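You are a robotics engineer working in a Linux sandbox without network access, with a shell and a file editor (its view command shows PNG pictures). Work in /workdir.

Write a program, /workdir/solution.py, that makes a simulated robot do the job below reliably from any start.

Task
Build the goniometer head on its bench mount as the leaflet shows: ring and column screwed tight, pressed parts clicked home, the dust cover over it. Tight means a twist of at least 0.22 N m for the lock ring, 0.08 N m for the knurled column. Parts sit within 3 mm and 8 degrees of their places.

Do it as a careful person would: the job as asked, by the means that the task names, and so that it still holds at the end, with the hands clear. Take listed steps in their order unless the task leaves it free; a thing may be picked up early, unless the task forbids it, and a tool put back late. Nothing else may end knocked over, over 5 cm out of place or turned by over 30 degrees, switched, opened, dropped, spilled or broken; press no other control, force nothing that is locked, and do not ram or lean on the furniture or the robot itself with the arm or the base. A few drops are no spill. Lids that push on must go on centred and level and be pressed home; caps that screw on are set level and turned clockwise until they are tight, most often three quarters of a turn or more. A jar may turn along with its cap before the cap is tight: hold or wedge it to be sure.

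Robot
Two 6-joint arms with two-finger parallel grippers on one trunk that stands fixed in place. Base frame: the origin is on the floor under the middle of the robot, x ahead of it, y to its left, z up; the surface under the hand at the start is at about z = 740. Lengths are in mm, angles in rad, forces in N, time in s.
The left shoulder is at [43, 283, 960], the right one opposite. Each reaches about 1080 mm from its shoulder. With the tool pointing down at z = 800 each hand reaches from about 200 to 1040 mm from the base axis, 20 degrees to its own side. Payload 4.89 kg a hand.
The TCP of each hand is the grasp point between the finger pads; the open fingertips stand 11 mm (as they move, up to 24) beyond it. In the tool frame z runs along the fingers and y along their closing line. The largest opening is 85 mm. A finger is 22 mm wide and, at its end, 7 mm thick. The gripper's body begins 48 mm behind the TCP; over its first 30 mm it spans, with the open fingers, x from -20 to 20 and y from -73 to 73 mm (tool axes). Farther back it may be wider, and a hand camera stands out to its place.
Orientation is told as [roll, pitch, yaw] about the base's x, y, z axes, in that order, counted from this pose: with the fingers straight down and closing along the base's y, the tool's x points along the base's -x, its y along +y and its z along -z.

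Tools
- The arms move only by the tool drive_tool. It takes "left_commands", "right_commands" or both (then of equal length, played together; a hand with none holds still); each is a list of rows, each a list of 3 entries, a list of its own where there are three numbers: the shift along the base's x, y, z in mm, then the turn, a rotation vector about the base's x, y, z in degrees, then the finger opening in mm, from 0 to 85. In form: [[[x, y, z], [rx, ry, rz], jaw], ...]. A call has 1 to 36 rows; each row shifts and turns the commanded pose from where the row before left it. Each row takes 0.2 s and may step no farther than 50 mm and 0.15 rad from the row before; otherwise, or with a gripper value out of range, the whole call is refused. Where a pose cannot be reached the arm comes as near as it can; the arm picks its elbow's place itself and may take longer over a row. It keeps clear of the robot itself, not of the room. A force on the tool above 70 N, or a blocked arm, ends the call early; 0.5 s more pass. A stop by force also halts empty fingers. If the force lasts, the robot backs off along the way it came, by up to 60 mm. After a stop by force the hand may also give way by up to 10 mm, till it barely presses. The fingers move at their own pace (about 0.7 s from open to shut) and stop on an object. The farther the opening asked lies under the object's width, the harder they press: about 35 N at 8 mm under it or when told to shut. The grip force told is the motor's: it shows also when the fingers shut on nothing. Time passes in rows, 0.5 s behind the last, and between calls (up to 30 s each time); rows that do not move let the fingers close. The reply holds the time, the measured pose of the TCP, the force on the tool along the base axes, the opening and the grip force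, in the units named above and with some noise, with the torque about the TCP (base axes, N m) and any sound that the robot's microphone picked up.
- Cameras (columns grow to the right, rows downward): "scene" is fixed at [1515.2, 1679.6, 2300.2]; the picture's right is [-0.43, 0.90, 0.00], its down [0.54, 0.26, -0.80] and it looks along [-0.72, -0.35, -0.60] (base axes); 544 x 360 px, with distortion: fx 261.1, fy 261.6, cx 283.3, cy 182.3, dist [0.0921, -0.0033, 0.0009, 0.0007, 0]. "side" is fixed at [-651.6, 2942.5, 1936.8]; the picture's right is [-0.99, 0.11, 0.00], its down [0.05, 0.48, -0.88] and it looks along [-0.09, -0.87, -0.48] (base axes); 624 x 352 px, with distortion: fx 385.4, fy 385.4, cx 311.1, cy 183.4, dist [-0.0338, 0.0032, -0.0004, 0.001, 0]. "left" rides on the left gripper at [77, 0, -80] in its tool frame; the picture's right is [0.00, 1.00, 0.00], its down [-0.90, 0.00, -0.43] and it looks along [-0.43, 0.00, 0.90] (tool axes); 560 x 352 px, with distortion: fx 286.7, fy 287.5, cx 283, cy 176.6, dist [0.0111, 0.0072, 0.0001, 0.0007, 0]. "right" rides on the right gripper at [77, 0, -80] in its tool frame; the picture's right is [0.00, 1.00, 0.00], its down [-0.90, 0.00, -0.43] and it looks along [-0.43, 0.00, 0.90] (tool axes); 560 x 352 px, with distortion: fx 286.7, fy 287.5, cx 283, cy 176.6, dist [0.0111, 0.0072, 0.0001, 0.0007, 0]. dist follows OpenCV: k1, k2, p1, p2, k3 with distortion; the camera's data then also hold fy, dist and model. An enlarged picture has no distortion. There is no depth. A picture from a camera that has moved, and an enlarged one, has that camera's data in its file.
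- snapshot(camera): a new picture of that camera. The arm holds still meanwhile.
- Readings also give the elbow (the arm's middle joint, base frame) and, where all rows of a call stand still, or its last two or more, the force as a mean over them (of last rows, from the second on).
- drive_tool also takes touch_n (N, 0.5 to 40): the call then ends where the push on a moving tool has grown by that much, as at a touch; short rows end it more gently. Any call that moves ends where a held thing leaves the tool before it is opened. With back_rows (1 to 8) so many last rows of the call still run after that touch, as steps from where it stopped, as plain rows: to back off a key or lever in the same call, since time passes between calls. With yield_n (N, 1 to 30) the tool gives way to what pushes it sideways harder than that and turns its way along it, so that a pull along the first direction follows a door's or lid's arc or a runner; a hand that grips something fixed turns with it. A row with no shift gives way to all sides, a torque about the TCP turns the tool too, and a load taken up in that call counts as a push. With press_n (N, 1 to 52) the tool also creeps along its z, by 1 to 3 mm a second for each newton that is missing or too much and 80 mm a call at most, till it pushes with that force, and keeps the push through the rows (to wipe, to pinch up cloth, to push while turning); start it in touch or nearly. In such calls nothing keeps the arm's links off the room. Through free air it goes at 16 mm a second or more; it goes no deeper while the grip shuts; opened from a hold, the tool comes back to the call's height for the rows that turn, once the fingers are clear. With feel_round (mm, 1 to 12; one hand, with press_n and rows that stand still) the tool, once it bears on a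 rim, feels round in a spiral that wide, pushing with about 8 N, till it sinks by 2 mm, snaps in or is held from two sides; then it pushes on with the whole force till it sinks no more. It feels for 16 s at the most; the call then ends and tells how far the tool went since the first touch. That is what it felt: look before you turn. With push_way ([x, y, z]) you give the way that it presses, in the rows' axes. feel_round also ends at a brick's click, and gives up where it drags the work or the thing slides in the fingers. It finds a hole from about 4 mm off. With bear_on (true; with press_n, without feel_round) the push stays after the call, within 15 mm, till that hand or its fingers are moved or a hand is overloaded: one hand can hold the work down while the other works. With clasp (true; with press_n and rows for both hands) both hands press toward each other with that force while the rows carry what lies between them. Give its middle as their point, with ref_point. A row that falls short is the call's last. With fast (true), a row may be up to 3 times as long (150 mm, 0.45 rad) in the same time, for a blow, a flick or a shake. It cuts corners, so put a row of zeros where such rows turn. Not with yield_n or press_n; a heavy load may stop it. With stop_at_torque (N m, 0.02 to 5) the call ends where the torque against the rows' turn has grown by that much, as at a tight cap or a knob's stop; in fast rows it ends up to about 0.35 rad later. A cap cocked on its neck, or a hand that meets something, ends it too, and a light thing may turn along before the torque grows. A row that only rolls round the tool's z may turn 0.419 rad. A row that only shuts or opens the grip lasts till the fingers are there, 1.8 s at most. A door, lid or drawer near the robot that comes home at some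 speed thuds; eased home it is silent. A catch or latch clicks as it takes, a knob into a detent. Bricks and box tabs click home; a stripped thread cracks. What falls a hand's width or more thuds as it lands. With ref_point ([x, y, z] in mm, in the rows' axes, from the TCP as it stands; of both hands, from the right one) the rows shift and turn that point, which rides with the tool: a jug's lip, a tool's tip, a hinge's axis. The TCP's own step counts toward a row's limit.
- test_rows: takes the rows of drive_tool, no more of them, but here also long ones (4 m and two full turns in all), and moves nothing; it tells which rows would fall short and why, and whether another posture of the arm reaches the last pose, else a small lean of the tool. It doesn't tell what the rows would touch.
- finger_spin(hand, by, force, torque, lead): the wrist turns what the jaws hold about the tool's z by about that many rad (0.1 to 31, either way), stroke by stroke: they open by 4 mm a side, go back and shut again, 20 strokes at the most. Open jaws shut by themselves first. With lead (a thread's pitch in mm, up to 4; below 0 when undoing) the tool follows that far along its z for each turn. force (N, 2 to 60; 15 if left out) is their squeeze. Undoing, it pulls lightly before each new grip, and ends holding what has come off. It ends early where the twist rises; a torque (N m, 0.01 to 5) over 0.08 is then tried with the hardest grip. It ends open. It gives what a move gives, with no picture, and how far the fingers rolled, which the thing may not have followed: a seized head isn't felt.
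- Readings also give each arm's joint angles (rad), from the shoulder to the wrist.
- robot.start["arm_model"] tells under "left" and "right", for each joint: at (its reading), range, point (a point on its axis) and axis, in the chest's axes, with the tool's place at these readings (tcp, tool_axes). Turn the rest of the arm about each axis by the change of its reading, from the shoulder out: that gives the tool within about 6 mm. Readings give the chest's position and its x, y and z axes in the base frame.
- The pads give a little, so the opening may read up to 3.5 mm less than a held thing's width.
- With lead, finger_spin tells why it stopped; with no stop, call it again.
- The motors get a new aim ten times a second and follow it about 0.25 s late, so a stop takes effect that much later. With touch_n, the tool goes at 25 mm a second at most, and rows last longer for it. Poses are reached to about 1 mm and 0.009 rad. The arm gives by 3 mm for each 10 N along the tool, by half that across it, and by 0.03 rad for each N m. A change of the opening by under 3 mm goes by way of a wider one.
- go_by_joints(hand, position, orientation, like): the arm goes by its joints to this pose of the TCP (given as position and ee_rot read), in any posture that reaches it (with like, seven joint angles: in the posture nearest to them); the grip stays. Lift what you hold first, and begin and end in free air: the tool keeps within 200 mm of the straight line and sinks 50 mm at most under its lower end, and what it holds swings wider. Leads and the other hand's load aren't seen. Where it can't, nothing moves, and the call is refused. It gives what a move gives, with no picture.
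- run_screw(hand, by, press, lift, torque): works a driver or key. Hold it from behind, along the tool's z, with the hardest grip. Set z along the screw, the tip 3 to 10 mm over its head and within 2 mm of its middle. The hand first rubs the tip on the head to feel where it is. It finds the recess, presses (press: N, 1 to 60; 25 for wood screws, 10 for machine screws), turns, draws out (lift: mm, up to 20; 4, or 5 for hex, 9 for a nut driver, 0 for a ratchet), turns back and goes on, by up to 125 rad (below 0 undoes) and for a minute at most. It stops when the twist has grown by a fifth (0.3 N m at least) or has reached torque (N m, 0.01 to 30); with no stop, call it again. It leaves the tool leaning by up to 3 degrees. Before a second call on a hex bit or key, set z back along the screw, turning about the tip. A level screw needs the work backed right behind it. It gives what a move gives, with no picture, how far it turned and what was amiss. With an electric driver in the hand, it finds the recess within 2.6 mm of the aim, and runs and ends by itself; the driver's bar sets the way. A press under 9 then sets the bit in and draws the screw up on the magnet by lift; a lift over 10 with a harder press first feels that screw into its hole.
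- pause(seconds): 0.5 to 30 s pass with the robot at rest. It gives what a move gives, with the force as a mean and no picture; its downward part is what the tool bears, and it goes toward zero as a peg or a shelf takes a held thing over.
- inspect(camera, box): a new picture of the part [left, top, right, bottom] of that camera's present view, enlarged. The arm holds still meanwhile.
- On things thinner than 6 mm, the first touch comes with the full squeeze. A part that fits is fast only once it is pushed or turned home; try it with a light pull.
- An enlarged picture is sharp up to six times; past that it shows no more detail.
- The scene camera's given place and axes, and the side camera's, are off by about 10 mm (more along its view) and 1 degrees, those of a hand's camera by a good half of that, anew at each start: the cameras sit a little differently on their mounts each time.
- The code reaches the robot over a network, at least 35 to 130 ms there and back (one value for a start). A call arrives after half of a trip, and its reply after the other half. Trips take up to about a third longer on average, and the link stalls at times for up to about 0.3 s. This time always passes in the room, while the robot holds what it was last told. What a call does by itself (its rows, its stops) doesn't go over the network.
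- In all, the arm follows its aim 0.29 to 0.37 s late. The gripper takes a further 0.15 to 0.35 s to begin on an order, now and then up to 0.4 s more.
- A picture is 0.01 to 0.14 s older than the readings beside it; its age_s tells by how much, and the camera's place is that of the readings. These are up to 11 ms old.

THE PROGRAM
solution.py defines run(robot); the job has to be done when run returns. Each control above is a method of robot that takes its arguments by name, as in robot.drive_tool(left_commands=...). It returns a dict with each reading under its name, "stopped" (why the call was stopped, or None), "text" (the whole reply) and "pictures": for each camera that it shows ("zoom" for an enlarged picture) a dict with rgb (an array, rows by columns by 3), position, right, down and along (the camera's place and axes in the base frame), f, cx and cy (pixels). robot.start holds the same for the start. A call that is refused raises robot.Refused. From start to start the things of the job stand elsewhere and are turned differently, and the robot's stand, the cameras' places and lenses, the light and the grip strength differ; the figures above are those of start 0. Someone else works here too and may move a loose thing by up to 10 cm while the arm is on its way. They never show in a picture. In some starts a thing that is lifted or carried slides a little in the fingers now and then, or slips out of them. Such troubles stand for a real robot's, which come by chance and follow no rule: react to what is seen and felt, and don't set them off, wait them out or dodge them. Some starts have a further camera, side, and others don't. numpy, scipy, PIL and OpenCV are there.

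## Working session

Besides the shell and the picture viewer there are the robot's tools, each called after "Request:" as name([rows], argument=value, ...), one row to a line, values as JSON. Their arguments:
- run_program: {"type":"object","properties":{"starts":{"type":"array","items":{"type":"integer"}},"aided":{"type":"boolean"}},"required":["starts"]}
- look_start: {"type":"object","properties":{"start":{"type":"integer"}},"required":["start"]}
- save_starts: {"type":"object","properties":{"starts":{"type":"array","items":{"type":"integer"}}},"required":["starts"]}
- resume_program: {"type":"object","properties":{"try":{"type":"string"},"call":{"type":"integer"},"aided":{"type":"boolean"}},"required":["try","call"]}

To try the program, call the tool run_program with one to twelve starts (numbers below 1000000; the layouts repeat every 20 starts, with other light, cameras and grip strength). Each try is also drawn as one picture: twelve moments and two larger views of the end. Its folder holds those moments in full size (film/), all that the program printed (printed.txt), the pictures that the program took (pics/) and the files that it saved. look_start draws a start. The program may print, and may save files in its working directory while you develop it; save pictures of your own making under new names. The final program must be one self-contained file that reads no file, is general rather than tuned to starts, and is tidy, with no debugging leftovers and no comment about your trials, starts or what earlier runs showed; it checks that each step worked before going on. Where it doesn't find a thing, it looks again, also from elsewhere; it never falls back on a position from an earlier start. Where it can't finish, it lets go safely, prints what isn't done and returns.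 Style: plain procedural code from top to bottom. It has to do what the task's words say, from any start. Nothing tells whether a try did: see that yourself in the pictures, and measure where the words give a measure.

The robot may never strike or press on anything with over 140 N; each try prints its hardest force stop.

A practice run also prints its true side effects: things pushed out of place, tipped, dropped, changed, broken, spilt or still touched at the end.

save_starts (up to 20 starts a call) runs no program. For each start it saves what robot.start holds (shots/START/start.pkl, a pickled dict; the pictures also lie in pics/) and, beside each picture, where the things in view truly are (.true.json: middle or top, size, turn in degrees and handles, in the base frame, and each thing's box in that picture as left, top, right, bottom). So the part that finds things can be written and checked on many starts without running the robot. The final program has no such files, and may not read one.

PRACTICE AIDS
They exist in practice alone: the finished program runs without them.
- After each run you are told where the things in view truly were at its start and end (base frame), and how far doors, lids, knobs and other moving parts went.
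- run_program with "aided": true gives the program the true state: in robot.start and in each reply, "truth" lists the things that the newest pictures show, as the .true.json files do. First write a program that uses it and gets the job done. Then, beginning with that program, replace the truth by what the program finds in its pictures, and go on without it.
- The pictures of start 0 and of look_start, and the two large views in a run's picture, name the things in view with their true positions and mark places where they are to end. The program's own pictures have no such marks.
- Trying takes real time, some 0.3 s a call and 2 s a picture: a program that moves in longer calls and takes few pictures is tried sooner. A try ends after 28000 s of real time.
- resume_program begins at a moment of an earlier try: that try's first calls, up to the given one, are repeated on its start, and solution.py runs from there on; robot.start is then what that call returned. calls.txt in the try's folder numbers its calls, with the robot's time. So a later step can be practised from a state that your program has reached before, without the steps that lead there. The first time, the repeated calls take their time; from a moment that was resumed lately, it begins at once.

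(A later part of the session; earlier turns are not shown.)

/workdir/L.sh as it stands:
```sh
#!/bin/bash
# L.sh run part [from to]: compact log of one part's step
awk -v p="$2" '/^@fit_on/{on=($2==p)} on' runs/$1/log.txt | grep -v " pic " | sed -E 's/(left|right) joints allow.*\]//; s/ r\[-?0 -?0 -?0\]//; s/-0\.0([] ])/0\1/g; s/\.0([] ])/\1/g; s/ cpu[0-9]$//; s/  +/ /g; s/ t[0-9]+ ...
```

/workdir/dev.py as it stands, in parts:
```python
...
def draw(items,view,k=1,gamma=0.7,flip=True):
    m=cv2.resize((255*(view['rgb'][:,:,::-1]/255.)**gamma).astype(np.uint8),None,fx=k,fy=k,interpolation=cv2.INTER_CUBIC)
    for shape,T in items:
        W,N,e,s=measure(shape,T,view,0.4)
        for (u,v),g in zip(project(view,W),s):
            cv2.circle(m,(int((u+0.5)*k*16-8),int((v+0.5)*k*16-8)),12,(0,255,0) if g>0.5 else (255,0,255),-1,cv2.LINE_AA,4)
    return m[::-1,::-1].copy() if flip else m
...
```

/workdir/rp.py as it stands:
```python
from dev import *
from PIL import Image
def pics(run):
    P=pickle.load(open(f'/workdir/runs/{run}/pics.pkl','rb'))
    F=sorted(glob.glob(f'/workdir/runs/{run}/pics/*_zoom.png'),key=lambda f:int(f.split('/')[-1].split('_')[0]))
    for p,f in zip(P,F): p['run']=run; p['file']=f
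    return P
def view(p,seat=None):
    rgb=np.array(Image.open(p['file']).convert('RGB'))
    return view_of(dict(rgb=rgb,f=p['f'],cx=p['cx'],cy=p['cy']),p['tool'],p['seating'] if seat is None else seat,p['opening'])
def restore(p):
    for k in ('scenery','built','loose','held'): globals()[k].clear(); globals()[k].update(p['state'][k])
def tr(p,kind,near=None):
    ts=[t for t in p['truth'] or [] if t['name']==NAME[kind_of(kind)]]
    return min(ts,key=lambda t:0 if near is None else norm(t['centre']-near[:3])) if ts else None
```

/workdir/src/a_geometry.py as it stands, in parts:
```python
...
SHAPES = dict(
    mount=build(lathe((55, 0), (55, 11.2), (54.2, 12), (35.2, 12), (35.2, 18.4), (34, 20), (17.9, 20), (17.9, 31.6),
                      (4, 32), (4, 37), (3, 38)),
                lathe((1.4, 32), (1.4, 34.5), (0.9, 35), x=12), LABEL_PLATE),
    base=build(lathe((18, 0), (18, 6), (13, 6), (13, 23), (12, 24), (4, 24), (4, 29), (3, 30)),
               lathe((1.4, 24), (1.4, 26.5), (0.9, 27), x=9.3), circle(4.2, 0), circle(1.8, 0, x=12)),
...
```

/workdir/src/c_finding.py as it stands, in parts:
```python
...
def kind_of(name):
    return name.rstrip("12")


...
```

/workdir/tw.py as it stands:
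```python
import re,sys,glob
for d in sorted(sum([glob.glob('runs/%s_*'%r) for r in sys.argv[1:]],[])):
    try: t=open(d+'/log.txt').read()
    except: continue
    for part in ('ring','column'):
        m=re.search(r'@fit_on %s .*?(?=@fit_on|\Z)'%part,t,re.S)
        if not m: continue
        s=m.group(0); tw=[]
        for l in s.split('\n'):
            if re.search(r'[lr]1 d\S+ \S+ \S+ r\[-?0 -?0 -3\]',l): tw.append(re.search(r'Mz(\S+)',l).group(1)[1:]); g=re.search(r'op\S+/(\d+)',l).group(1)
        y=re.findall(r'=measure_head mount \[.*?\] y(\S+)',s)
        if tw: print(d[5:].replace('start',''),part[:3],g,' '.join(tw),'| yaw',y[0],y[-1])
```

Request:
run_program(starts=[261,272,251,305,310,315,300,318], aided=true)

```text
start 261: the program ran to its end; ended at 1462 s after 742 calls; force stops 0; side effects: none; picture: runs/024_start261/film.png
truly, at the start (base frame, mm): head base middle [598.0, 173.0, 763.0], turned 119.0 degrees; lower slide middle [519.0, 268.0, 757.0], turned 47.0 degrees; upper slide middle [409.0, 83.0, 750.0], turned 178.0 degrees; orange sample pin middle [520.0, -230.0, 771.0], turned -90.0 degrees; dust cover middle [707.0, -294.0, 825.0], turned -167.0 degrees; lock ring middle [596.0, 255.0, 756.0], turned -168.0 degrees; rail plate middle [681.0, -96.0, 755.0], turned 81.0 degrees; stop pin middle [538.0, 208.0, 763.0], turned -128.0 degrees; stop pin middle [649.0, 18.0, 763.0], turned 152.0 degrees; knurled column middle [481.0, -184.0, 763.0], turned -52.0 degrees; pin cup middle [485.0, 1.0, 755.0], turned -76.0 degrees; bench mount middle [570.0, 20.0, 767.0], turned -90.0 degrees; goniometer head board middle [590.0, 20.0, 752.0], turned -90.0 degrees; goniometer head leaflet middle [862.0, 13.0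, 873.0], turned -89.0 degrees
truly, at the end (base frame, mm): head base middle [570.0, 20.0, 795.0], turned -90.0 degrees; lower slide middle [566.0, 20.0, 821.0], turned -92.0 degrees; upper slide middle [569.0, 20.0, 833.0], turned -93.0 degrees; orange sample pin middle [569.0, 19.0, 880.0], turned 15.0 degrees; dust cover middle [570.0, 19.0, 840.0], turned -168.0 degrees; lock ring middle [570.0, 19.0, 782.0], turned 170.0 degrees; rail plate middle [570.0, 24.0, 811.0], turned -90.0 degrees; stop pin middle [548.0, 20.0, 832.0], turned -128.0 degrees; stop pin middle [570.0, 41.0, 820.0], turned 77.0 degrees; knurled column middle [569.0, 20.0, 850.0], turned -69.0 degrees; pin cup middle [569.0, 20.0, 866.0], turned -63.0 degrees; bench mount middle [570.0, 19.0, 767.0], turned -90.0 degrees; goniometer head board middle [590.0, 20.0, 752.0], turned -90.0 degrees; goniometer head leaflet middle [862.0, 13.0, 873.0], turned -89.0 degrees
truly, parts that move: brown carton back top flap turns from 90 (shut) to 0 (open) degrees: 0 at the start, 0 to 0 on the way, 0 at the end; brown carton front top flap turns from 90 (shut) to 0 (open) degrees: 0 at the start, 0 to 0 on the way, 0 at the end
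base: it has left the fingers
base: it has left the fingers
base: it is not where it was
column: it has left the fingers
sample: it has left the fingers
The head is built and covered.

start 272: the program ran to its end; ended at 1128 s after 580 calls; force stops 0; side effects: none; picture: runs/024_start272/film.png
truly, at the start (base frame, mm): head base middle [707.0, 309.0, 763.0], turned 42.0 degrees; lower slide middle [379.0, 244.0, 749.0], turned 29.0 degrees; upper slide middle [466.0, 104.0, 750.0], turned -48.0 degrees; orange sample pin middle [570.0, -230.0, 771.0], turned -90.0 degrees; dust cover middle [426.0, -95.0, 820.0], turned 125.0 degrees; lock ring middle [549.0, 117.0, 756.0], turned 104.0 degrees; rail plate middle [464.0, 0.0, 747.0], turned 162.0 degrees; stop pin middle [551.0, -169.0, 763.0], turned -1.0 degrees; stop pin middle [635.0, 159.0, 763.0], turned -36.0 degrees; knurled column middle [637.0, 220.0, 763.0], turned 102.0 degrees; pin cup middle [589.0, -315.0, 747.0], turned 100.0 degrees; bench mount middle [620.0, 20.0, 767.0], turned -90.0 degrees; goniometer head board middle [640.0, 20.0, 752.0], turned -90.0 degrees
truly, at the end (base frame, mm): head base middle [620.0, 20.0, 795.0], turned -89.0 degrees; lower slide middle [616.0, 20.0, 821.0], turned -92.0 degrees; upper slide middle [620.0, 20.0, 833.0], turned 88.0 degrees; orange sample pin middle [619.0, 20.0, 880.0], turned -84.0 degrees; dust cover middle [620.0, 19.0, 840.0], turned 124.0 degrees; lock ring middle [620.0, 20.0, 782.0], turned 41.0 degrees; rail plate middle [620.0, 24.0, 811.0], turned -90.0 degrees; stop pin middle [599.0, 21.0, 832.0], turned -3.0 degrees; stop pin middle [620.0, 41.0, 820.0], turned -99.0 degrees; knurled column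 middle [620.0, 20.0, 850.0], turned 92.0 degrees; pin cup middle [620.0, 20.0, 866.0], turned 75.0 degrees; bench mount middle [620.0, 20.0, 767.0], turned -91.0 degrees; goniometer head board middle [640.0, 20.0, 752.0], turned -90.0 degrees; goniometer head leaflet middle [910.0, 15.0, 873.0], turned -91.0 degrees
base: it has left the fingers
upper: it has left the fingers
cover: it has left the fingers
The head is built and covered.

start 251: the program ran to its end; ended at 1170 s after 531 calls; force stops 0; side effects: none; picture: runs/024_start251/film.png
truly, at the start (base frame, mm): head base middle [817.0, -41.0, 763.0], turned -97.0 degrees; lower slide middle [574.0, -85.0, 757.0], turned 136.0 degrees; upper slide middle [766.0, 119.0, 758.0], turned 116.0 degrees; orange sample pin middle [620.0, -280.0, 771.0], turned -90.0 degrees; dust cover middle [705.0, -236.0, 828.0], turned 51.0 degrees; lock ring middle [728.0, 218.0, 756.0], turned -91.0 degrees; rail plate middle [815.0, 259.0, 755.0], turned 91.0 degrees; stop pin middle [782.0, -1.0, 763.0], turned 69.0 degrees; stop pin middle [511.0, -169.0, 755.0], turned -22.0 degrees; knurled column middle [598.0, -364.0, 755.0], turned -43.0 degrees; pin cup middle [522.0, 57.0, 747.0], turned -92.0 degrees; bench mount middle [670.0, -30.0, 767.0], turned -90.0 degrees; goniometer head board middle [690.0, -30.0, 752.0], turned -90.0 degrees; goniometer head leaflet middle [962.0, -77.0, 873.0], turned -90.0 degrees
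truly, at the end (base frame, mm): head base middle [669.0, -30.0, 795.0], turned -90.0 degrees; lower slide middle [574.0, -85.0, 757.0], turned 136.0 degrees; upper slide middle [766.0, 119.0, 758.0], turned 116.0 degrees; orange sample pin middle [620.0, -280.0, 771.0], turned -90.0 degrees; dust cover middle [705.0, -236.0, 828.0], turned 51.0 degrees; lock ring middle [669.0, -30.0, 782.0], turned -123.0 degrees; rail plate middle [682.0, 180.0, 773.0], turned -47.0 degrees; stop pin middle [782.0, -1.0, 763.0], turned 69.0 degrees; stop pin middle [511.0, -169.0, 755.0], turned -22.0 degrees; knurled column middle [598.0, -364.0, 755.0], turned -43.0 degrees; pin cup middle [522.0, 57.0, 747.0], turned -92.0 degrees; bench mount middle [669.0, -30.0, 767.0], turned -90.0 degrees; goniometer head board middle [690.0, -30.0, 752.0], turned -90.0 degrees; goniometer head leaflet middle [962.0, -77.0, 873.0], turned -90.0 degrees
truly, parts that move: brown carton back top flap turns from 90 (shut) to 0 (open) degrees: 0 at the start, 0 to 0 on the way, 0 at the end; brown carton front top flap turns from 90 (shut) to 0 (open) degrees: 0 at the start, 0 to 0 on the way, 0 at the end
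rail: it has left the fingers
rail: the arm was stopped on its way
rail: the arm was stopped on its way
rail: the arm was stopped on its way
rail: it is not where it was
rail: it is not where it was
rail: the mount is not to be seen
rail: the mount is not to be seen
rail: the mount is not to be seen
rail: the mount is not to be seen
rail: the mount is not to be seen
rail: the mount is not to be seen
rail: the mount is not to be seen
Not done: rail, lower, pin1, upper, pin2, column, cup, sample, cover

start 305: the program ran to its end; ended at 1287 s after 630 calls; force stops 0; side effects: none; picture: runs/024_start305/film.png
truly, at the start (base frame, mm): head base middle [604.0, -155.0, 763.0], turned -88.0 degrees; lower slide middle [555.0, 192.0, 757.0], turned -112.0 degrees; upper slide middle [738.0, 268.0, 758.0], turned 137.0 degrees; orange sample pin middle [570.0, -280.0, 771.0], turned -90.0 degrees; dust cover middle [719.0, -255.0, 828.0], turned -109.0 degrees; lock ring middle [744.0, 15.0, 756.0], turned 38.0 degrees; rail plate middle [478.0, -80.0, 747.0], turned -10.0 degrees; stop pin middle [721.0, 135.0, 763.0], turned 86.0 degrees; stop pin middle [699.0, -117.0, 763.0], turned 119.0 degrees; knurled column middle [681.0, -153.0, 763.0], turned 69.0 degrees; bench mount middle [620.0, -30.0, 767.0], turned -90.0 degrees; goniometer head board middle [640.0, -30.0, 752.0], turned -90.0 degrees; goniometer head leaflet middle [893.0, -45.0, 873.0], turned -89.0 degrees
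truly, at the end (base frame, mm): head base middle [620.0, -30.0, 795.0], turned -90.0 degrees; lower slide middle [616.0, -30.0, 821.0], turned -90.0 degrees; upper slide middle [620.0, -30.0, 833.0], turned -90.0 degrees; dust cover middle [719.0, -255.0, 828.0], turned -109.0 degrees; lock ring middle [620.0, -30.0, 782.0], turned 1.0 degrees; rail plate middle [620.0, -26.0, 811.0], turned -90.0 degrees; stop pin middle [599.0, -30.0, 832.0], turned 87.0 degrees; stop pin middle [620.0, -9.0, 820.0], turned 100.0 degrees; knurled column middle [786.0, -25.0, 753.0], turned 101.0 degrees; goniometer head leaflet middle [894.0, -45.0, 873.0], turned -89.0 degrees; bench mount middle [620.0, -30.0, 767.0], turned -90.0 degrees; goniometer head board middle [640.0, -30.0, 752.0], turned -90.0 degrees; teal t-shirt middle [379.0, 722.0, 764.0]; laundry basket middle [485.0, 725.0, 785.0], turned 0.0 degrees
base: it has left the fingers
lower: it has left the fingers
column: it has left the fingers
Stopped: LookupError('column')
Not done: column, cup, sample, cover

start 310: the program ran to its end; ended at 465 s after 228 calls; force stops 0; side effects: none; picture: runs/024_start310/film.png
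truly, at the start (base frame, mm): head base middle [780.0, 88.0, 763.0], turned -110.0 degrees; lower slide middle [683.0, 273.0, 757.0], turned -121.0 degrees; upper slide middle [670.0, -121.0, 758.0], turned 163.0 degrees; orange sample pin middle [620.0, -230.0, 771.0], turned -90.0 degrees; dust cover middle [536.0, -150.0, 825.0], turned 24.0 degrees; lock ring middle [520.0, 125.0, 748.0], turned -44.0 degrees; rail plate middle [544.0, 293.0, 747.0], turned -90.0 degrees; stop pin middle [760.0, 211.0, 763.0], turned -47.0 degrees; stop pin middle [679.0, -329.0, 755.0], turned -44.0 degrees; knurled column middle [579.0, -315.0, 755.0], turned 158.0 degrees; pin cup middle [725.0, -95.0, 755.0], turned -147.0 degrees; bench mount middle [670.0, 20.0, 767.0], turned -90.0 degrees; goniometer head board middle [690.0, 20.0, 752.0], turned -90.0 degrees
truly, at the end (base frame, mm): head base middle [687.0, 40.0, 795.0], turned -87.0 degrees; lower slide middle [685.0, 275.0, 757.0], turned -121.0 degrees; upper slide middle [672.0, -119.0, 758.0], turned 163.0 degrees; orange sample pin middle [622.0, -228.0, 771.0], turned -90.0 degrees; dust cover middle [537.0, -148.0, 825.0], turned 24.0 degrees; lock ring middle [680.0, 30.0, 798.0], turned -24.0 degrees; rail plate middle [544.0, 293.0, 747.0], turned -90.0 degrees; stop pin middle [762.0, 213.0, 763.0], turned -47.0 degrees; stop pin middle [679.0, -329.0, 755.0], turned -44.0 degrees; knurled column middle [579.0, -315.0, 755.0], turned 158.0 degrees; pin cup middle [727.0, -93.0, 755.0], turned -147.0 degrees; bench mount middle [687.0, 40.0, 767.0], turned -90.0 degrees; goniometer head board middle [692.0, 22.0, 752.0], turned -90.0 degrees; goniometer head leaflet middle [950.0, -16.0, 873.0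], turned -87.0 degrees
truly, parts that move: brown carton back top flap turns from 90 (shut) to 0 (open) degrees: 0 at the start, 0 to 0 on the way, 0 at the end
ring: it has left the fingers
ring: the fingers did not close on it
ring: the fingers did not close on it
ring: the fingers did not close on it
ring: the fingers did not close on it
ring: the fingers did not close on it
ring: the fingers did not close on it
ring: the fingers did not close on it
ring: the fingers did not close on it
ring: the fingers did not close on it
ring: the fingers did not close on it
ring: the fingers did not close on it
ring: the fingers did not close on it
ring: the fingers did not close on it
Not done: ring, rail, lower, pin1, upper, pin2, column, cup, sample, cover

start 315: the program ran to its end; ended at 1236 s after 634 calls; force stops 0; side effects: none; picture: runs/024_start315/film.png
truly, at the start (base frame, mm): head base middle [577.0, 141.0, 763.0], turned 23.0 degrees; lower slide middle [710.0, -26.0, 757.0], turned 38.0 degrees; upper slide middle [468.0, 37.0, 758.0], turned 9.0 degrees; orange sample pin middle [520.0, -330.0, 771.0], turned -90.0 degrees; dust cover middle [698.0, -291.0, 828.0], turned -91.0 degrees; lock ring middle [443.0, 200.0, 753.0], turned 140.0 degrees; rail plate middle [615.0, -230.0, 755.0], turned 3.0 degrees; stop pin middle [627.0, -348.0, 763.0], turned -44.0 degrees; stop pin middle [451.0, -237.0, 755.0], turned 8.0 degrees; knurled column middle [690.0, -212.0, 763.0], turned -83.0 degrees; pin cup middle [528.0, -268.0, 755.0], turned 125.0 degrees; bench mount middle [570.0, -80.0, 767.0], turned -90.0 degrees; goniometer head board middle [590.0, -80.0, 752.0], turned -90.0 degrees; goniometer head leaflet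 middle [850.0, 32.0, 873.0], turned -90.0 degrees
truly, at the end (base frame, mm): head base middle [570.0, -80.0, 795.0], turned -88.0 degrees; lower slide middle [566.0, -80.0, 821.0], turned -92.0 degrees; upper slide middle [569.0, -80.0, 833.0], turned 87.0 degrees; orange sample pin middle [569.0, -80.0, 880.0], turned -46.0 degrees; dust cover middle [570.0, -81.0, 840.0], turned -91.0 degrees; lock ring middle [570.0, -80.0, 782.0], turned 115.0 degrees; rail plate middle [570.0, -76.0, 811.0], turned -91.0 degrees; stop pin middle [548.0, -79.0, 832.0], turned 139.0 degrees; stop pin middle [570.0, -58.0, 820.0], turned -56.0 degrees; knurled column middle [569.0, -80.0, 850.0], turned -54.0 degrees; pin cup middle [569.0, -80.0, 866.0], turned 116.0 degrees; bench mount middle [570.0, -80.0, 767.0], turned -91.0 degrees; goniometer head board middle [590.0, -80.0, 752.0], turned -90.0 degrees; goniometer head leaflet middle [850.0, 32.0, 873.0], turned -90.0 degrees; laundry basket middle [435.0, 675.0, 785.0], turned 0.0 degrees; teal t-shirt middle [328.0, 672.0, 764.0]
truly, parts that move: brown carton back top flap turns from 90 (shut) to 0 (open) degrees: 0 at the start, 0 to 0 on the way, 0 at the end
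rail: it has left the fingers
pin1: it has left the fingers
sample: it has left the fingers
The head is built and covered.

start 300: the program ran to its end; ended at 1510 s after 773 calls; force stops 0; side effects: none; picture: runs/024_start300/film.png
truly, at the start (base frame, mm): head base middle [526.0, 31.0, 755.0], turned 156.0 degrees; lower slide middle [779.0, 134.0, 757.0], turned 102.0 degrees; upper slide middle [718.0, 73.0, 758.0], turned 125.0 degrees; orange sample pin middle [620.0, -280.0, 771.0], turned -90.0 degrees; dust cover middle [550.0, -354.0, 824.0], turned 177.0 degrees; lock ring middle [681.0, 221.0, 756.0], turned -49.0 degrees; rail plate middle [806.0, 199.0, 755.0], turned -25.0 degrees; stop pin middle [541.0, -237.0, 755.0], turned -103.0 degrees; stop pin middle [628.0, -232.0, 763.0], turned 50.0 degrees; knurled column middle [861.0, -354.0, 755.0], turned 112.0 degrees; pin cup middle [840.0, -2.0, 749.0], turned -88.0 degrees; bench mount middle [670.0, -30.0, 767.0], turned -90.0 degrees; goniometer head board middle [690.0, -30.0, 752.0], turned -90.0 degrees
truly, at the end (base frame, mm): head base middle [670.0, -31.0, 795.0], turned -89.0 degrees; lower slide middle [666.0, -31.0, 821.0], turned -92.0 degrees; upper slide middle [670.0, -31.0, 833.0], turned 87.0 degrees; orange sample pin middle [620.0, -280.0, 771.0], turned -90.0 degrees; dust cover middle [550.0, -354.0, 824.0], turned 176.0 degrees; lock ring middle [670.0, -31.0, 782.0], turned -68.0 degrees; rail plate middle [670.0, -27.0, 811.0], turned -90.0 degrees; stop pin middle [670.0, -9.0, 820.0], turned 179.0 degrees; stop pin middle [649.0, -30.0, 832.0], turned -106.0 degrees; knurled column middle [670.0, -31.0, 850.0], turned 101.0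 degrees; pin cup middle [671.0, 15.0, 767.0], turned -5.0 degrees; bench mount middle [670.0, -31.0, 767.0], turned -90.0 degrees; goniometer head board middle [690.0, -30.0, 752.0], turned -90.0 degrees
truly, parts that move: brown carton back top flap turns from 90 (shut) to 0 (open) degrees: 0 at the start, 0 to 0 on the way, 0 at the end
base: it has left the fingers
lower: it has left the fingers
pin1: it has left the fingers
upper: it has left the fingers
pin2: it has left the fingers
cup: it has left the fingers
Stopped: LookupError('cup')
Not done: cup, sample, cover

start 318: the program ran to its end; ended at 1377 s after 697 calls; force stops 0; side effects: none; picture: runs/024_start318/film.png
truly, at the start (base frame, mm): head base middle [752.0, -121.0, 763.0], turned -8.0 degrees; lower slide middle [581.0, 316.0, 757.0], turned -70.0 degrees; upper slide middle [471.0, 143.0, 750.0], turned 158.0 degrees; orange sample pin middle [620.0, -230.0, 771.0], turned -90.0 degrees; dust cover middle [781.0, -264.0, 828.0], turned -170.0 degrees; lock ring middle [549.0, 29.0, 754.0], turned 169.0 degrees; rail plate middle [782.0, 26.0, 755.0], turned -43.0 degrees; stop pin middle [653.0, -81.0, 763.0], turned 44.0 degrees; stop pin middle [851.0, -269.0, 755.0], turned 136.0 degrees; knurled column middle [615.0, -308.0, 755.0], turned 16.0 degrees; pin cup middle [505.0, -145.0, 747.0], turned 55.0 degrees; bench mount middle [670.0, 20.0, 767.0], turned -90.0 degrees; goniometer head board middle [690.0, 20.0, 752.0], turned -90.0 degrees
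truly, at the end (base frame, mm): head base middle [670.0, 20.0, 795.0], turned -92.0 degrees; lower slide middle [666.0, 20.0, 821.0], turned -91.0 degrees; upper slide middle [669.0, 20.0, 833.0], turned 87.0 degrees; orange sample pin middle [670.0, 20.0, 880.0], turned -94.0 degrees; dust cover middle [670.0, 20.0, 840.0], turned -170.0 degrees; lock ring middle [670.0, 20.0, 782.0], turned 147.0 degrees; rail plate middle [670.0, 24.0, 811.0], turned -90.0 degrees; stop pin middle [670.0, 41.0, 820.0], turned -33.0 degrees; stop pin middle [648.0, 21.0, 832.0], turned -30.0 degrees; knurled column middle [669.0, 20.0, 850.0], turned 4.0 degrees; pin cup middle [669.0, 20.0, 866.0], turned 64.0 degrees; bench mount middle [670.0, 20.0, 767.0], turned -90.0 degrees; goniometer head board middle [690.0, 20.0, 752.0], turned -90.0 degrees; goniometer head leaflet middle [947.0, 35.0, 873.0], turned -88.0 degrees
truly, parts that move: brown carton back top flap turns from 90 (shut) to 0 (open) degrees: 0 at the start, 0 to 0 on the way, 0 at the end
base: it has left the fingers
lower: it has left the fingers
lower: it is not where it was
column: it has left the fingers
The head is built and covered.
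```

```bash
cd /workdir; python3 tw.py 024 | grep " rin " | cut -c1-200; ./L.sh 024_start251 rail | grep -vE "^ *~" | head -150
```

```text
024_251 rin 26 .25 .29 .30 .35 .21 .21 .41 .48 .45 | yaw -0.1 -0.3
024_261 rin 23 .26 .30 .31 .39 .47 .51 | yaw -0.1 -0.4
024_272 rin 40 .23 .28 .27 .37 .45 .42 .48 | yaw -0.1 -0.5
024_300 rin 18 .16 .23 .25 .36 .40 .33 .35 .25 .12 .28 | yaw -0.2 -0.3
024_305 rin 36 .22 .10 .29 .40 .43 .41 .59 | yaw -0.1 -0.5
024_315 rin 19 .24 .29 .32 .31 .35 .28 .23 .17 .19 .35 .45 | yaw 0.0 -0.3
024_318 rin 27 .15 .33 .29 .41 .44 .53 | yaw 0.0 -0.3
@fit_on rail call 154
 @identify rail [814.3 263.8 748] y-178.5 t0.0
 #155 l13 d[94 197 135] r[0 -0 28] j85 > [753.9 174.1 990.5] F[0.6 -0.9 -0.4] Mz-0.01 op85.2/0 
 #157 l8 d[90.6 117.3 -0.7] j85 > [846.2 287.9 991.9] F[0.1 0.2 -0.1] Mz-0.01 op85.2/0 
 =identify rail [814.6 263.1 748] y-178.4 ERR[-0.2 -0.1 0] dyaw0.6 tilt0/0
 @plan rail
 =plan left w49+12 tip[0 4.2 1.2] yaw1/179 lean0/0
 @pick rail
 #159 l11 d[-31.4 -29 -182] r[-0 -0 2] j62 > [812.2 259.5 808.2] F[-0.8 -0.8 -0.1] Mz-0.04 op62.2/0 
 #161 l4 d[2.4 -0.6 -24.3] r[0 0 -1] j62 > [816.3 258.9 784] F[0.8 -0.5 0.2] Mz-0.01 op62.2/0 
 #162 l3 d[-1.1 0.1 0] j62 > [814.2 258.8 783.8] F[-0.2 0.2 -0.5] Mz-0.02 op62.2/0 
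 #163 l6 d[0 0 -13.5] j62 touch_n=4 > [814.3 259.6 770.7] F[0.1 0.5 0.2] Mz0.03 op62.2/0 
 #164 l3 d[0.3 -0.4 -0.5] j62 > [814.1 260 769.7] F[-0.4 -0.7 0.3] Mz0.02 op62.2/0 
 #165 l1 j0 > [814.1 260 769.6] F[1.1 0.4 0] Mz-0.02 op50.0/42 
 #167 l5 d[0 0 24] j0 > [815 258.8 794.8] F[0.5 0.1 -1] Mz-0.01 op50.0/41 
 =pick True held [-1.1 4.1 21.5] [0 0 0.4] ERR[0 -0.3 0.3] dyaw-0.1 tilt0/0
 @insert 
 #168 l30 d[-187.8 -288.4 56.8] r[0 0 -181] j0 P[-44.2 -2.5 22.8] F[0.4 0.5 0] Mz0.01 op50.0/42 
 @has_slid 
 =has_slid False held [-1.1 4.1 21.5] [0 0 0.4] ERR[-0.1 -0.2 -0.2] dyaw-0.2 tilt0/0
 @measure_head 
 =measure_head mount [669.5 -30 748] y-0.4 ERR[0.5 0 0] dyaw-0.4 tilt0/0 | ring [669.5 -30 774] y-0.4 t0 ERR[0.5 0 0.5] dyaw32.6 tilt0/0
 #171 l4 d[46.1 13.1 0] j0 P[2 11.7 24.3] F[-0.2 0.5 -1.3] Mz0.01 op50.0/42 
 DROP rail [671.5 -18.3 828.3] y-0.2 t0.2
 #172 LOST ] | right_elbow: [-70.3, -366.1, 1361.7] | 
 !insert Setback('it has left the fingers')
 @back_off 
 #173 l1 j8 > [672.4 -14.2 849.8] F[-0.3 -0.4 -0.2] Mz-0.02 op8.1/0 
 #174 l5 d[-0.1 0 24] j8 > [672.5 -15.6 873.3] F[0.5 -0.3 0] Mz-0.01 op8.1/0 
 #175 l2 d[0 0 76.2] j8 > [672.7 -14.4 953.1] F[-0.2 0 0.1] Mz-0.01 op8.1/0 
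 =back_off None
 @where_on_head 
 #176 l6 d[7.2 -15.8 -87] j85 > [678.8 -32.5 863.7] F[-0.6 -0.6 0.7] Mz0.00 op85.0/0 
 @measure_head 
 =measure_head mount [669.6 -29.6 748] y-0.3 ERR[0.6 0.4 0] dyaw-0.3 tilt0/0 | ring [669.6 -29.6 774] y-0.3 t0 ERR[0.6 0.4 0.5] dyaw32.7 tilt0/0
 =where_on_head None
 @search_head 
 #178 l27 d[-248.9 452.4 196.6] r[0 -1 180] j85 > [430.9 421.8 1059.6] F[-0.5 0.1 0.4] Mz0.02 op85.0/0 
 #179 r16 d[179.6 480.4 -70] j85 > [611.8 65.5 986.8] F[0.2 0 -0.2] Mz0.01 op85.2/0 
 #181 r8 d[87.9 -125.1 3.1] j85 > [700.4 -61 992] F[0.6 0 0.3] Mz-0.01 op85.2/0 
 =search_head False cpu10
 @survey 
 #183 r9 d[41.7 -189 68.1] j85 > [742.9 -254.8 1060.1] F[0.4 0.8 0.4] Mz0.00 op85.2/0 
 #184 l14 d[312 -270 0] j85 > [745.2 153 1061.7] F[0.6 -0.4 -0.2] Mz-0.01 op85.0/0 
 #195 l10 d[-253.1 -3.1 -1.8] j85 > [487.7 151.4 1059.5] F[0.1 -0.3 0.7] Mz0.00 op85.0/0 
 #196 r10 d[-250.8 4.9 0.1] j85 > [489.9 -245.9 1061] F[0 -0.2 0.4] Mz0.01 op85.2/0 
 =survey cover [707.6 -234.6 747.7] y0 t1.1 | sample [619.7 -279 760] y-22.3 | lower [570.7 -87.9 748] y-134.1 t0 | upper [765.6 119.1 748] y26.5 t0 | column [598 -364 74
 @identify rail [698.9 56.2 760.8] y-56.9 t175.5
 #207 r6 d[-59.9 -174.1 -0.8] j85 > [431.4 -422.7 1060.3] F[0.5 0 0.4] Mz-0.02 op85.2/0 
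 #208 l10 d[149.7 -186.2 -69.2] j85 > [639.5 -37.4 985.5] F[0.2 0.6 -0.5] Mz0.04 op85.0/0 
 #210 l8 d[87.9 122.7 4.3] j85 > [729.9 83.6 994.6] F[-0.3 -1.1 0.1] Mz-0.01 op85.0/0 
 =identify rail [699.2 56.4 760.7] y-56.7 t175.5 ERR[0.1 -0.7 -0.6] dyaw-179.7 tilt175/176 cpu13
 @plan rail
 =plan None
 @plan rail
 =plan None
 @set_aside 
 @plan rail
 =plan left w30+12 tip[0 -3.1 2.7] yaw33/-44 lean55/29
 @pick rail
 #212 l18 d[15.7 3.2 -200.3] r[-18 54 29] j42 > [741.6 88.1 950.6] F[-0.5 -1 1.1] Mz0.02 op42.1/0 left hand out of reach, approached as far as the arm can: row 9 (row 9: 
 !pick Setback('the arm was stopped on its way')
 !set_aside Setback('the arm was stopped on its way')
 @back_off 
 =back_off None
 @identify rail [699.2 56.4 760.7] y-56.7 t175.5
 #213 l12 d[-103.9 -122.8 39.4] r[18 -51 -28] j85 > [637 -31.2 991.5] F[0.3 0.5 -0.8] Mz-0.02 op85.4/0 
 #215 l8 d[90.7 116.6 -1.8] j85 > [731.6 85.2 986.2] F[-0.4 0.3 -0.3] Mz-0.04 op85.4/0 
 =identify rail [699.5 56.6 760.8] y-56.8 t175.5 ERR[0.4 -0.4 -0.6] dyaw-179.8 tilt175/176 cpu13
 @plan rail
 =plan None
 @plan rail
 =plan None
 @set_aside 
 @plan rail
 =plan left w30+12 tip[0 -3.1 2.7] yaw33/-44 lean55/29
 @pick rail
 #217 l18 d[14.3 2 -192.1] r[-18 54 28] j42 > [739.4 85.7 954.4] F[-0.7 0.5 0.8] Mz0.01 op41.7/0 left hand out of reach, approached as far as the arm can: row 9 (row 9: j
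 !pick Setback('the arm was stopped on its way')
 !set_aside Setback('the arm was stopped on its way')
 @back_off 
 =back_off None
 @survey 
 #218 l12 d[-32.4 184.3 105.6] r[18 -51 -27] j85 > [707.5 271.7 1057.7] F[0.1 -0.4 -0.4] Mz-0.01 op84.8/0 
 #219 r13 d[277 290 0] j85 > [707.2 -130.7 1062.6] F[0.4 -0.2 0] Mz0.01 op85.2/0 
 #230 r10 d[-250.1 0.7 -2.6] j85 > [456.2 -131.2 1057.8] F[-0.4 0.3 0.9] Mz-0.03 op85.2/0 
 #231 l10 d[-250.5 -1.8 2.1] j85 > [456.6 268.4 1063.6] F[0.6 0.3 0.8] Mz0.03 op84.8/0 
 =survey cover [705.8 -234.5 747.5] y0 t0.5 | sample [619.5 -279.6 760] y4.9 | lower [570.7 -87.7 748] y-134.1 t0 | upper [765.3 119.4 748] y26.8 t0 | column [598 -364.1 
 @identify rail [698.8 57.1 760.8] y-57 t175.5
 #242 r8 d[-26.3 -288.8 2.6] j85 > [431.9 -420.4 1058.5] F[0.2 0.5 0] Mz-0.01 op85.2/0 
 #243 l12 d[180.7 -302.3 -73.3] j85 > [636.9 -31.7 988.9] F[-0.6 0.1 -0.8] Mz-0.01 op84.8/0 
 #245 l8 d[90.3 117.8 0.8] j85 > [729.7 82.8 986] F[-0.1 0.3 -0.3] Mz0.00 op84.8/0 
 =identify rail [698.9 56.5 760.8] y-56.9 t175.5 ERR[-0.2 -0.5 -0.6] dyaw-179.9 tilt175/176 cpu13
 @plan rail
 =plan None
 @plan rail
 =plan None
 @set_aside 
 @plan rail
 =plan left w30+12 tip[0 -3.1 2.7] yaw33/-44 lean55/29
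 @pick rail
 #247 l18 d[15.8 4.1 -191.9] r[-18 55 28] j42 > [742.8 89.2 954.9] F[-0.1 0.3 -0.5] Mz-0.01 op42.2/0 left hand out of reach, approached as far as the arm can: row 9 (row 
 !pick Setback('the arm was stopped on its way')
 !set_aside Setback('the arm was stopped on its way')
 @back_off 
 =back_off None
 @identify rail [698.9 56.5 760.8] y-56.9 t175.5
 #248 l12 d[-105.5 -123.8 35.1] r[17 -50 -27] j85 > [640 -37.5 990.1] F[0.1 -0.6 0.2] Mz0.02 op85.6/0 
 #250 l8 d[87.4 122.9 0] j85 > [723.3 86.1 990.8] F[0.3 0.3 -0.5] Mz0.01 op85.6/0 
 =identify rail [699.1 56.5 760.8] y-56.8 t175.5 ERR[0.1 -0.5 -0.6] dyaw-179.8 tilt175/176 cpu13
 @plan rail
 =plan None
 @plan rail
 =plan None
 @set_aside 
 @plan rail
 =plan left w30+12 tip[0 -3.3 4.7] yaw-146/135 lean40/45
 @pick rail
 #252 l28 d[13.5 -5 -186.4] r[-64 7 -135] j42 > [736.8 81.8 799] F[-0.3 -0.2 0.1] Mz-0.01 op42.0/0 
 #254 l4 d[-14.2 -10 -14.1] j42 > [721.7 71.2 787.2] F[-0.2 0 0.2] Mz-0.02 op42.0/0 
 #255 l3 d[0.6 0.5 -1.7] j42 > [723.1 71.4 786.4] F[-0.6 0.1 -0.5] Mz0.02 op42.0/0 
 #256 l3 d[-0.3 0.3 -1.1] j42 > [721.7 72.3 785.3] F[-0.1 0 -0.3] Mz0.03 op42.0/0 
 #257 l6 d[-7.3 -4.8 -10.3] j42 touch_n=4 > [716.1 67.5 775.8] F[0 -0.4 -0.5] Mz0.02 op42.0/0 
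 #258 l3 d[-0.8 -0.4 -1.1] j42 > [714.4 66.3 774.7] F[-0.1 -0.5 0.6] Mz0.00 op42.0/0 
 #259 l1 j0 > [714.5 66.3 774.7] F[-0.5 -0.3 0.6] Mz0.04 op29.8/42 
 #261 l5 d[0 0 24] j0 > [715.3 66.4 798.5] F[-0.7 -0.4 -0.6] Mz-0.01 op29.8/42 
 =pick True held [-4.6 -0.2 22.4] [0 0 0] ERR[0 -0.4 0.2] dyaw178 tilt176/176
 @put_down 
 #262 l36 d[-45.5 122.2 31.3] r[1 70 242] j0 > [670 189 830.1] F[0.9 0.6 -0.1] Mz0.00 op29.8/42 
 #263 l5 d[-1.4 3.7 -11.8] r[-4 2 6] j0 > [667.3 191.8 818.5] F[-0.3 -0.2 0.3] Mz0.02 op29.8/42 
 #264 l3 d[0 0 -10] j0 touch_n=5 > [668 192.9 807.8] F[0.6 0.4 -0.4] Mz-0.01 op29.8/42 
 #265 l15 d[0 0 -18] j0 touch_n=2.5 > [668.3 192.7 796] F[0.4 0.4 -0.4] Mz-0.01 op29.8/42 TOUCH
 #266 l1 j37 > [668.3 192.7 796] F[-0.8 0.3 0] Mz-0.03 op37.3/0 
 #267 l4 d[-12 12 16.9] j37 > [655.7 204.5 813.9] F[0.5 0.4 0.8] Mz0.02 op37.3/0 
 =put_down None
 =set_aside True
 @identify rail [677.3 183.9 777.1] y-135.1 t90.0
 #268 l4 d[0 0 137.1] j37 > [654 205.2 953.6] F[-0.3 -1 -0.7] Mz0.01 op37.3/0 
 #269 l22 d[-35.6 -114.3 40] r[67 -4 -121] j85 > [619.1 91.2 989.7] F[0.1 0.8 0.2] Mz0.01 op85.2/0 
 #271 l8 d[90 120 0] j85 > [707.6 212.6 993.1] F[0.1 -0.9 0.4] Mz0.01 op85.2/0 
 =identify rail [686.8 173.6 777.1] y44.6 ERR[-0.1 -0.4 -0.1] dyaw0.6 tilt90/90
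 @plan rail
 =plan left w30+12 tip[0 4.2 2.3] yaw-45/-90 lean44/45
 @pick rail
 #273 l16 d[-53.9 -5.5 -175.2] r[-20 -44 -41] j42 > [653.6 206.8 814.9] F[-0.4 -0.8 -0.2] Mz-0.01 op42.2/0 
 !pick Setback('it is not where it was')
 @back_off 
 #275 l1 j50 > [653.6 206.8 814.9] F[-0.7 -0.5 0.2] Mz-0.02 op50.0/0 
 #276 l5 d[-11.9 12.1 17] j50 > [643.7 216.8 831.6] F[-0.4 0.6 -0.3] Mz-0.03 op50.0/0 
 #277 l3 d[0 0 118] j50 > [644.7 217.9 949.4] F[0.7 0.6 0.5] Mz-0.02 op50.0/0 
```

```bash
cd /workdir; grep -m1 "out of reach" runs/024_start251/log.txt | cut -c1-400; ./L.sh 024_start251 rail | grep -vE "^ *~" | sed -n 150,215p | cut -c1-140; grep -n "out of reach" -A3 runs/024_start251/calls.txt | head -5 | cut -c1-600
```

```text
   #212 t449 l18 d[15.7 3.2 -200.3] r[-18 54 29] j42  > [741.6 88.1 950.6]  F[-0.5 -1.0 1.1] Mz0.02 op42.1/0 left hand out of reach, approached as far as the arm can: row 9 (row 9: joint 3 at its end (1 is at the shoulder); short by 3.0 mm and 0.052 rad)
 #277 l3 d[0 0 118] j50 > [644.7 217.9 949.4] F[0.7 0.6 0.5] Mz-0.02 op50.0/0 
 =back_off None
 @identify rail [686.8 173.6 777.1] y44.6 t90.0
 #278 l12 d[-18.3 -132 40] r[20 44 41] j85 > [623.8 85.8 988.9] F[0 0.1 -0.3] Mz-0.01 op85.3/0 
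 #280 l8 d[90 120 0] j85 > [714.8 206.7 987.1] F[-0.1 -0.4 -0.4] Mz0.00 op85.3/0 
 =identify rail [686.7 173.5 777.1] y44.6 ERR[-0.2 -0.5 -0.1] dyaw0.6 tilt90/90
 @plan rail
 =plan left w30+12 tip[0 4.2 2.3] yaw-45/-90 lean44/45
 @pick rail
 #282 l16 d[-61.2 0.4 -169.5] r[-20 -44 -41] j42 > [654 208.3 818.7] F[-0.7 0 0] Mz0.03 op42.2/0 
 !pick Setback('it is not where it was')
 @back_off 
 #284 l1 j50 > [654.1 208.3 818.8] F[-0.2 -0.5 0.5] Mz0.00 op50.2/0 
 #285 l4 d[-11.9 12.1 17] j50 > [641.9 218.6 835.2] F[0.6 0 -0.3] Mz0.03 op50.2/0 
 #286 l3 d[0 0 115.3] j50 > [641.4 222.6 951.5] F[-0.8 0.1 -0.1] Mz-0.04 op50.2/0 
 =back_off None
 @survey 
 #287 l12 d[5.3 -149.2 110] r[20 44 41] j85 > [649 67.7 1061.3] F[0.1 -0.2 0.2] Mz-0.01 op85.2/0 
 #288 r10 d[217 90 0] j85 > [648.6 -330.8 1059.5] F[-0.5 0.1 0.1] Mz0.00 op85.2/0 
 #299 l10 d[-252 2.3 -1.2] j85 > [396.9 71.3 1061.6] F[-0.5 -0.8 0] Mz0.01 op85.2/0 
 #300 r10 d[-250 0 0] j85 > [399.2 -329 1056.6] F[-0.4 -0.6 0.4] Mz-0.01 op85.2/0 
 =survey cover [705.7 -235.6 746.5] y0 t0.2 | sample [619.3 -280.1 760] y-4.4 | lower [570.9 -88.4 748] y-134 t0 | upper [766 119.1 748] y11
 @identify rail [665 -338.7 755] y-90.2 t90.0
 #311 l9 d[33 350 0] j85 > [428.2 419.3 1063] F[-0.3 0.4 -0.3] Mz0.03 op85.2/0 
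 #312 r10 d[208 75.4 -66.4] j85 > [607.6 -255.6 995.7] F[-0.8 0.5 -0.1] Mz0.01 op85.2/0 
 #314 r8 d[89.5 -117.8 -5.7] j85 > [696 -374.4 988] F[-0.3 0.3 0] Mz-0.03 op85.2/0 
 =identify None
 @identify rail [686.7 173.5 777.1] y44.6 t90.0
 #316 r8 d[-266 -45.6 72] j85 > [433.1 -418.7 1061.3] F[0.2 0.2 0.3] Mz0.01 op85.2/0 
 #317 l13 d[193.3 -333.1 -70] j85 > [620.8 89 988.6] F[-1 0.1 -0.6] Mz-0.03 op85.2/0 
 #319 l8 d[92.4 118 1.1] j85 > [713.7 208.1 989.8] F[-0.9 -0.7 0.9] Mz0.02 op85.2/0 
 =identify rail [677.1 183.6 777.1] y-135 ERR[0.1 -0.3 -0.2] dyaw-179 tilt90/90
 @plan rail
 =plan left w30+12 tip[0 4.2 2.3] yaw135/-90 lean45/45
 @pick rail
 #321 l26 d[-2.8 -56.7 -172.3] r[67 -4 122] j42 > [710.9 150.1 818.4] F[-0.1 0.9 0.3] Mz-0.03 op42.1/0 
 #323 l4 d[-12.8 13.3 -18.3] j42 > [698.4 163.4 798.7] F[-0.5 0.1 0.3] Mz0.00 op42.1/0 
 #324 l6 d[-6.7 6.8 -9.5] j42 touch_n=4 > [690.8 169 791.2] F[-1 0.2 0.4] Mz0.01 op42.1/0 
 #325 l3 d[0 1.1 -1.2] j42 > [690.9 170 790.3] F[0 0.2 0.2] Mz-0.04 op42.1/0 
 #326 l1 j0 > [690.8 169.9 790.3] F[-0.4 -0.3 -0.5] Mz0.00 op29.9/42 
 #328 l5 d[0 0 24] j0 > [692.6 171.4 813.5] F[0.4 0 0.1] Mz0.03 op29.9/41 
 =pick True held [-4.5 -0.3 23] [0 0 0.1] ERR[0 0.4 0.1] dyaw-33.3 tilt90/90
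 @insert 
 #329 l33 d[-21.2 -168.6 34.2] r[-45 110 -176] j0 P[-1 45.4 25.5] F[0 0 0] Mz0.02 op29.9/42 
 @has_slid 
 =has_slid False held [-4.5 -0.3 23] [0 0 0.1] ERR[0 0.1 -0.5] dyaw-0.4 tilt0/0
 @measure_head 
 !measure_head Setback('the mount is not to be seen')
 !insert Setback('the mount is not to be seen')
 @back_off 
 #334 l4 d[0 0 15] j0 > [669 2.6 863.9] F[0.3 0.5 0.4] Mz0.03 op29.9/42 
 @put_down 
 #335 l31 d[21.3 168.6 -51.2] r[45 -110 176] j0 > [691.1 169.4 814.3] F[-0.7 0.7 -0.9] Mz0.00 op29.9/42 
 #336 l3 d[0 0 -10] j0 touch_n=5 > [689.9 169.7 803.1] F[-0.9 1.7 -0.2] Mz0.00 op29.9/42 
 #337 l15 d[0 0 -18] j0 touch_n=2.5 > [690.7 171 789.9] F[0 0.2 -0.5] Mz-0.04 op29.9/42 TOUCH
 #338 l1 j37 > [690.6 171 789.9] F[-0.4 -0.7 -0.4] Mz-0.01 op37.1/0 
 #339 l5 d[12 -12.1 16.9] j37 > [702.6 158.1 807.4] F[0.3 0.4 0] Mz0.03 op37.1/0 
 =put_down None
 #340 l1 j45 > [702.5 158.1 807.5] F[0.2 0.2 0] Mz0.00 op45.1/0 
 #341 l5 d[12 -12.1 16.9] j45 > [714.9 147.5 824.3] F[-0.2 -0.5 0.5] Mz0.00 op45.1/0 
 #342 l3 d[0 0 126.2] j45 > [715.6 148.4 949.7] F[0.5 0 0.3] Mz0.00 op45.1/0 
 =back_off None
 @identify rail [677.2 185.1 777.1] y-135.5 t90.0
 #343 l22 d[-94.1 -55.2 40] r[-67 4 -121] j85 > [621.3 89.6 989.5] F[0.3 -0.5 -0.3] Mz-0.02 op85.1/0 
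 #345 l8 d[90 120 0] j85 > [709.9 211.3 987.8] F[0.2 -0.6 0.8] Mz-0.03 op85.1/0 
 =identify rail [677 184.7 777.1] y-135.4 ERR[-0.1 -0.3 -0.2] dyaw-179.4 tilt90/90
```

View /workdir/runs/024_start251/film.png

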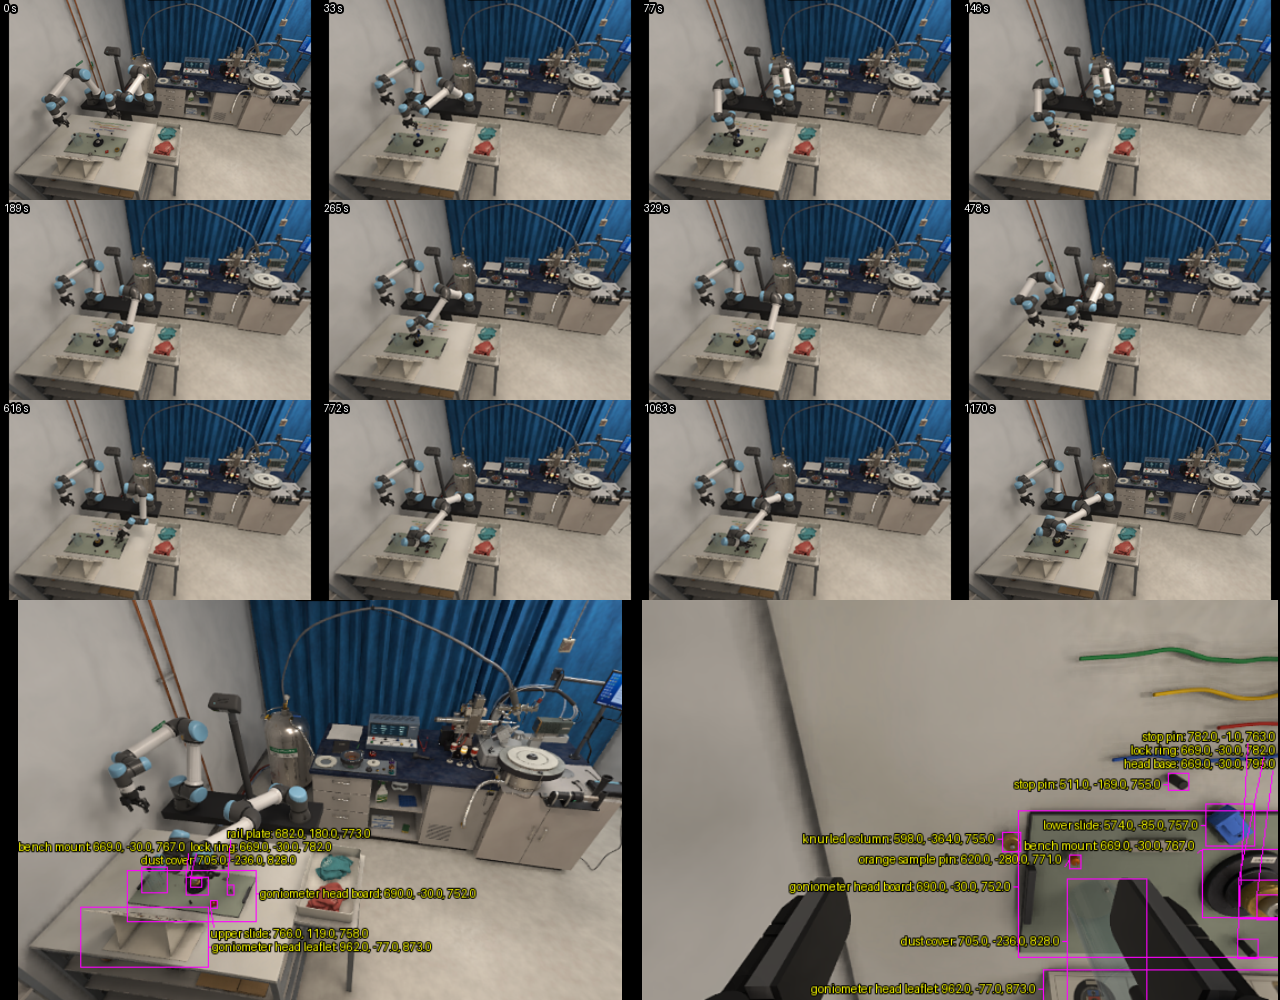

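```bash
cd /workdir; export OMP_NUM_THREADS=1 OPENBLAS_NUM_THREADS=1; cat > w19.py <<'E'
from rp import *
run=sys.argv[1]; ns=list(map(int,sys.argv[3:])); name=sys.argv[2]; ims=[]
for p in pics(run):
    if p['n'] in ns:
        restore(p); v=view(p)
        T={**built,**loose}.get(name)
        ims.append(cv2.resize(draw([(SHAPES[kind_of(name)],T)] if T is not None else [],v),(560,350)))
ims+=[ims[0]*0]*(-len(ims)%2)
cv2.imwrite('v.png',np.vstack([np.hstack(ims[i:i+2]) for i in range(0,len(ims),2)]))
E
python3 w19.py 024_start251 mount 330 331 332 274; grep -A12 "^ *#329 " runs/024_start251/log.txt | cut -c1-150
```

```text
  #329 t729 l33 d[-21.2 -168.6 34.2] r[-45 110 -176] j0  > [669.1 2.8 849.0] P[-1.0 45.4 25.5] F[0.0 0.0 0.0] Mz0.02 op29.9/42 
  @has_slid 
   #330 pic left ['has_slid', 'look_at']
  ~ [0.76]
  =has_slid False held [-4.5 -0.3 23.0] [0.0 -0.0 0.1] ERR[-0.0 0.1 -0.5] dyaw-0.4 tilt0/0 cpu0
  @measure_head 
   #331 pic left ['measure_head', 'look_at']
   ~ [0.0, 0.01, 0.02, 0.02]
   #332 pic left ['measure_head', 'look_at']
   ~ [0.0, 0.04, 0.04, 0.04]
   #333 pic left ['measure_head', 'look_at']
  ~ [0.0, 0.02, 0.03, 0.03]
  !measure_head Setback('the mount is not to be seen')
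```

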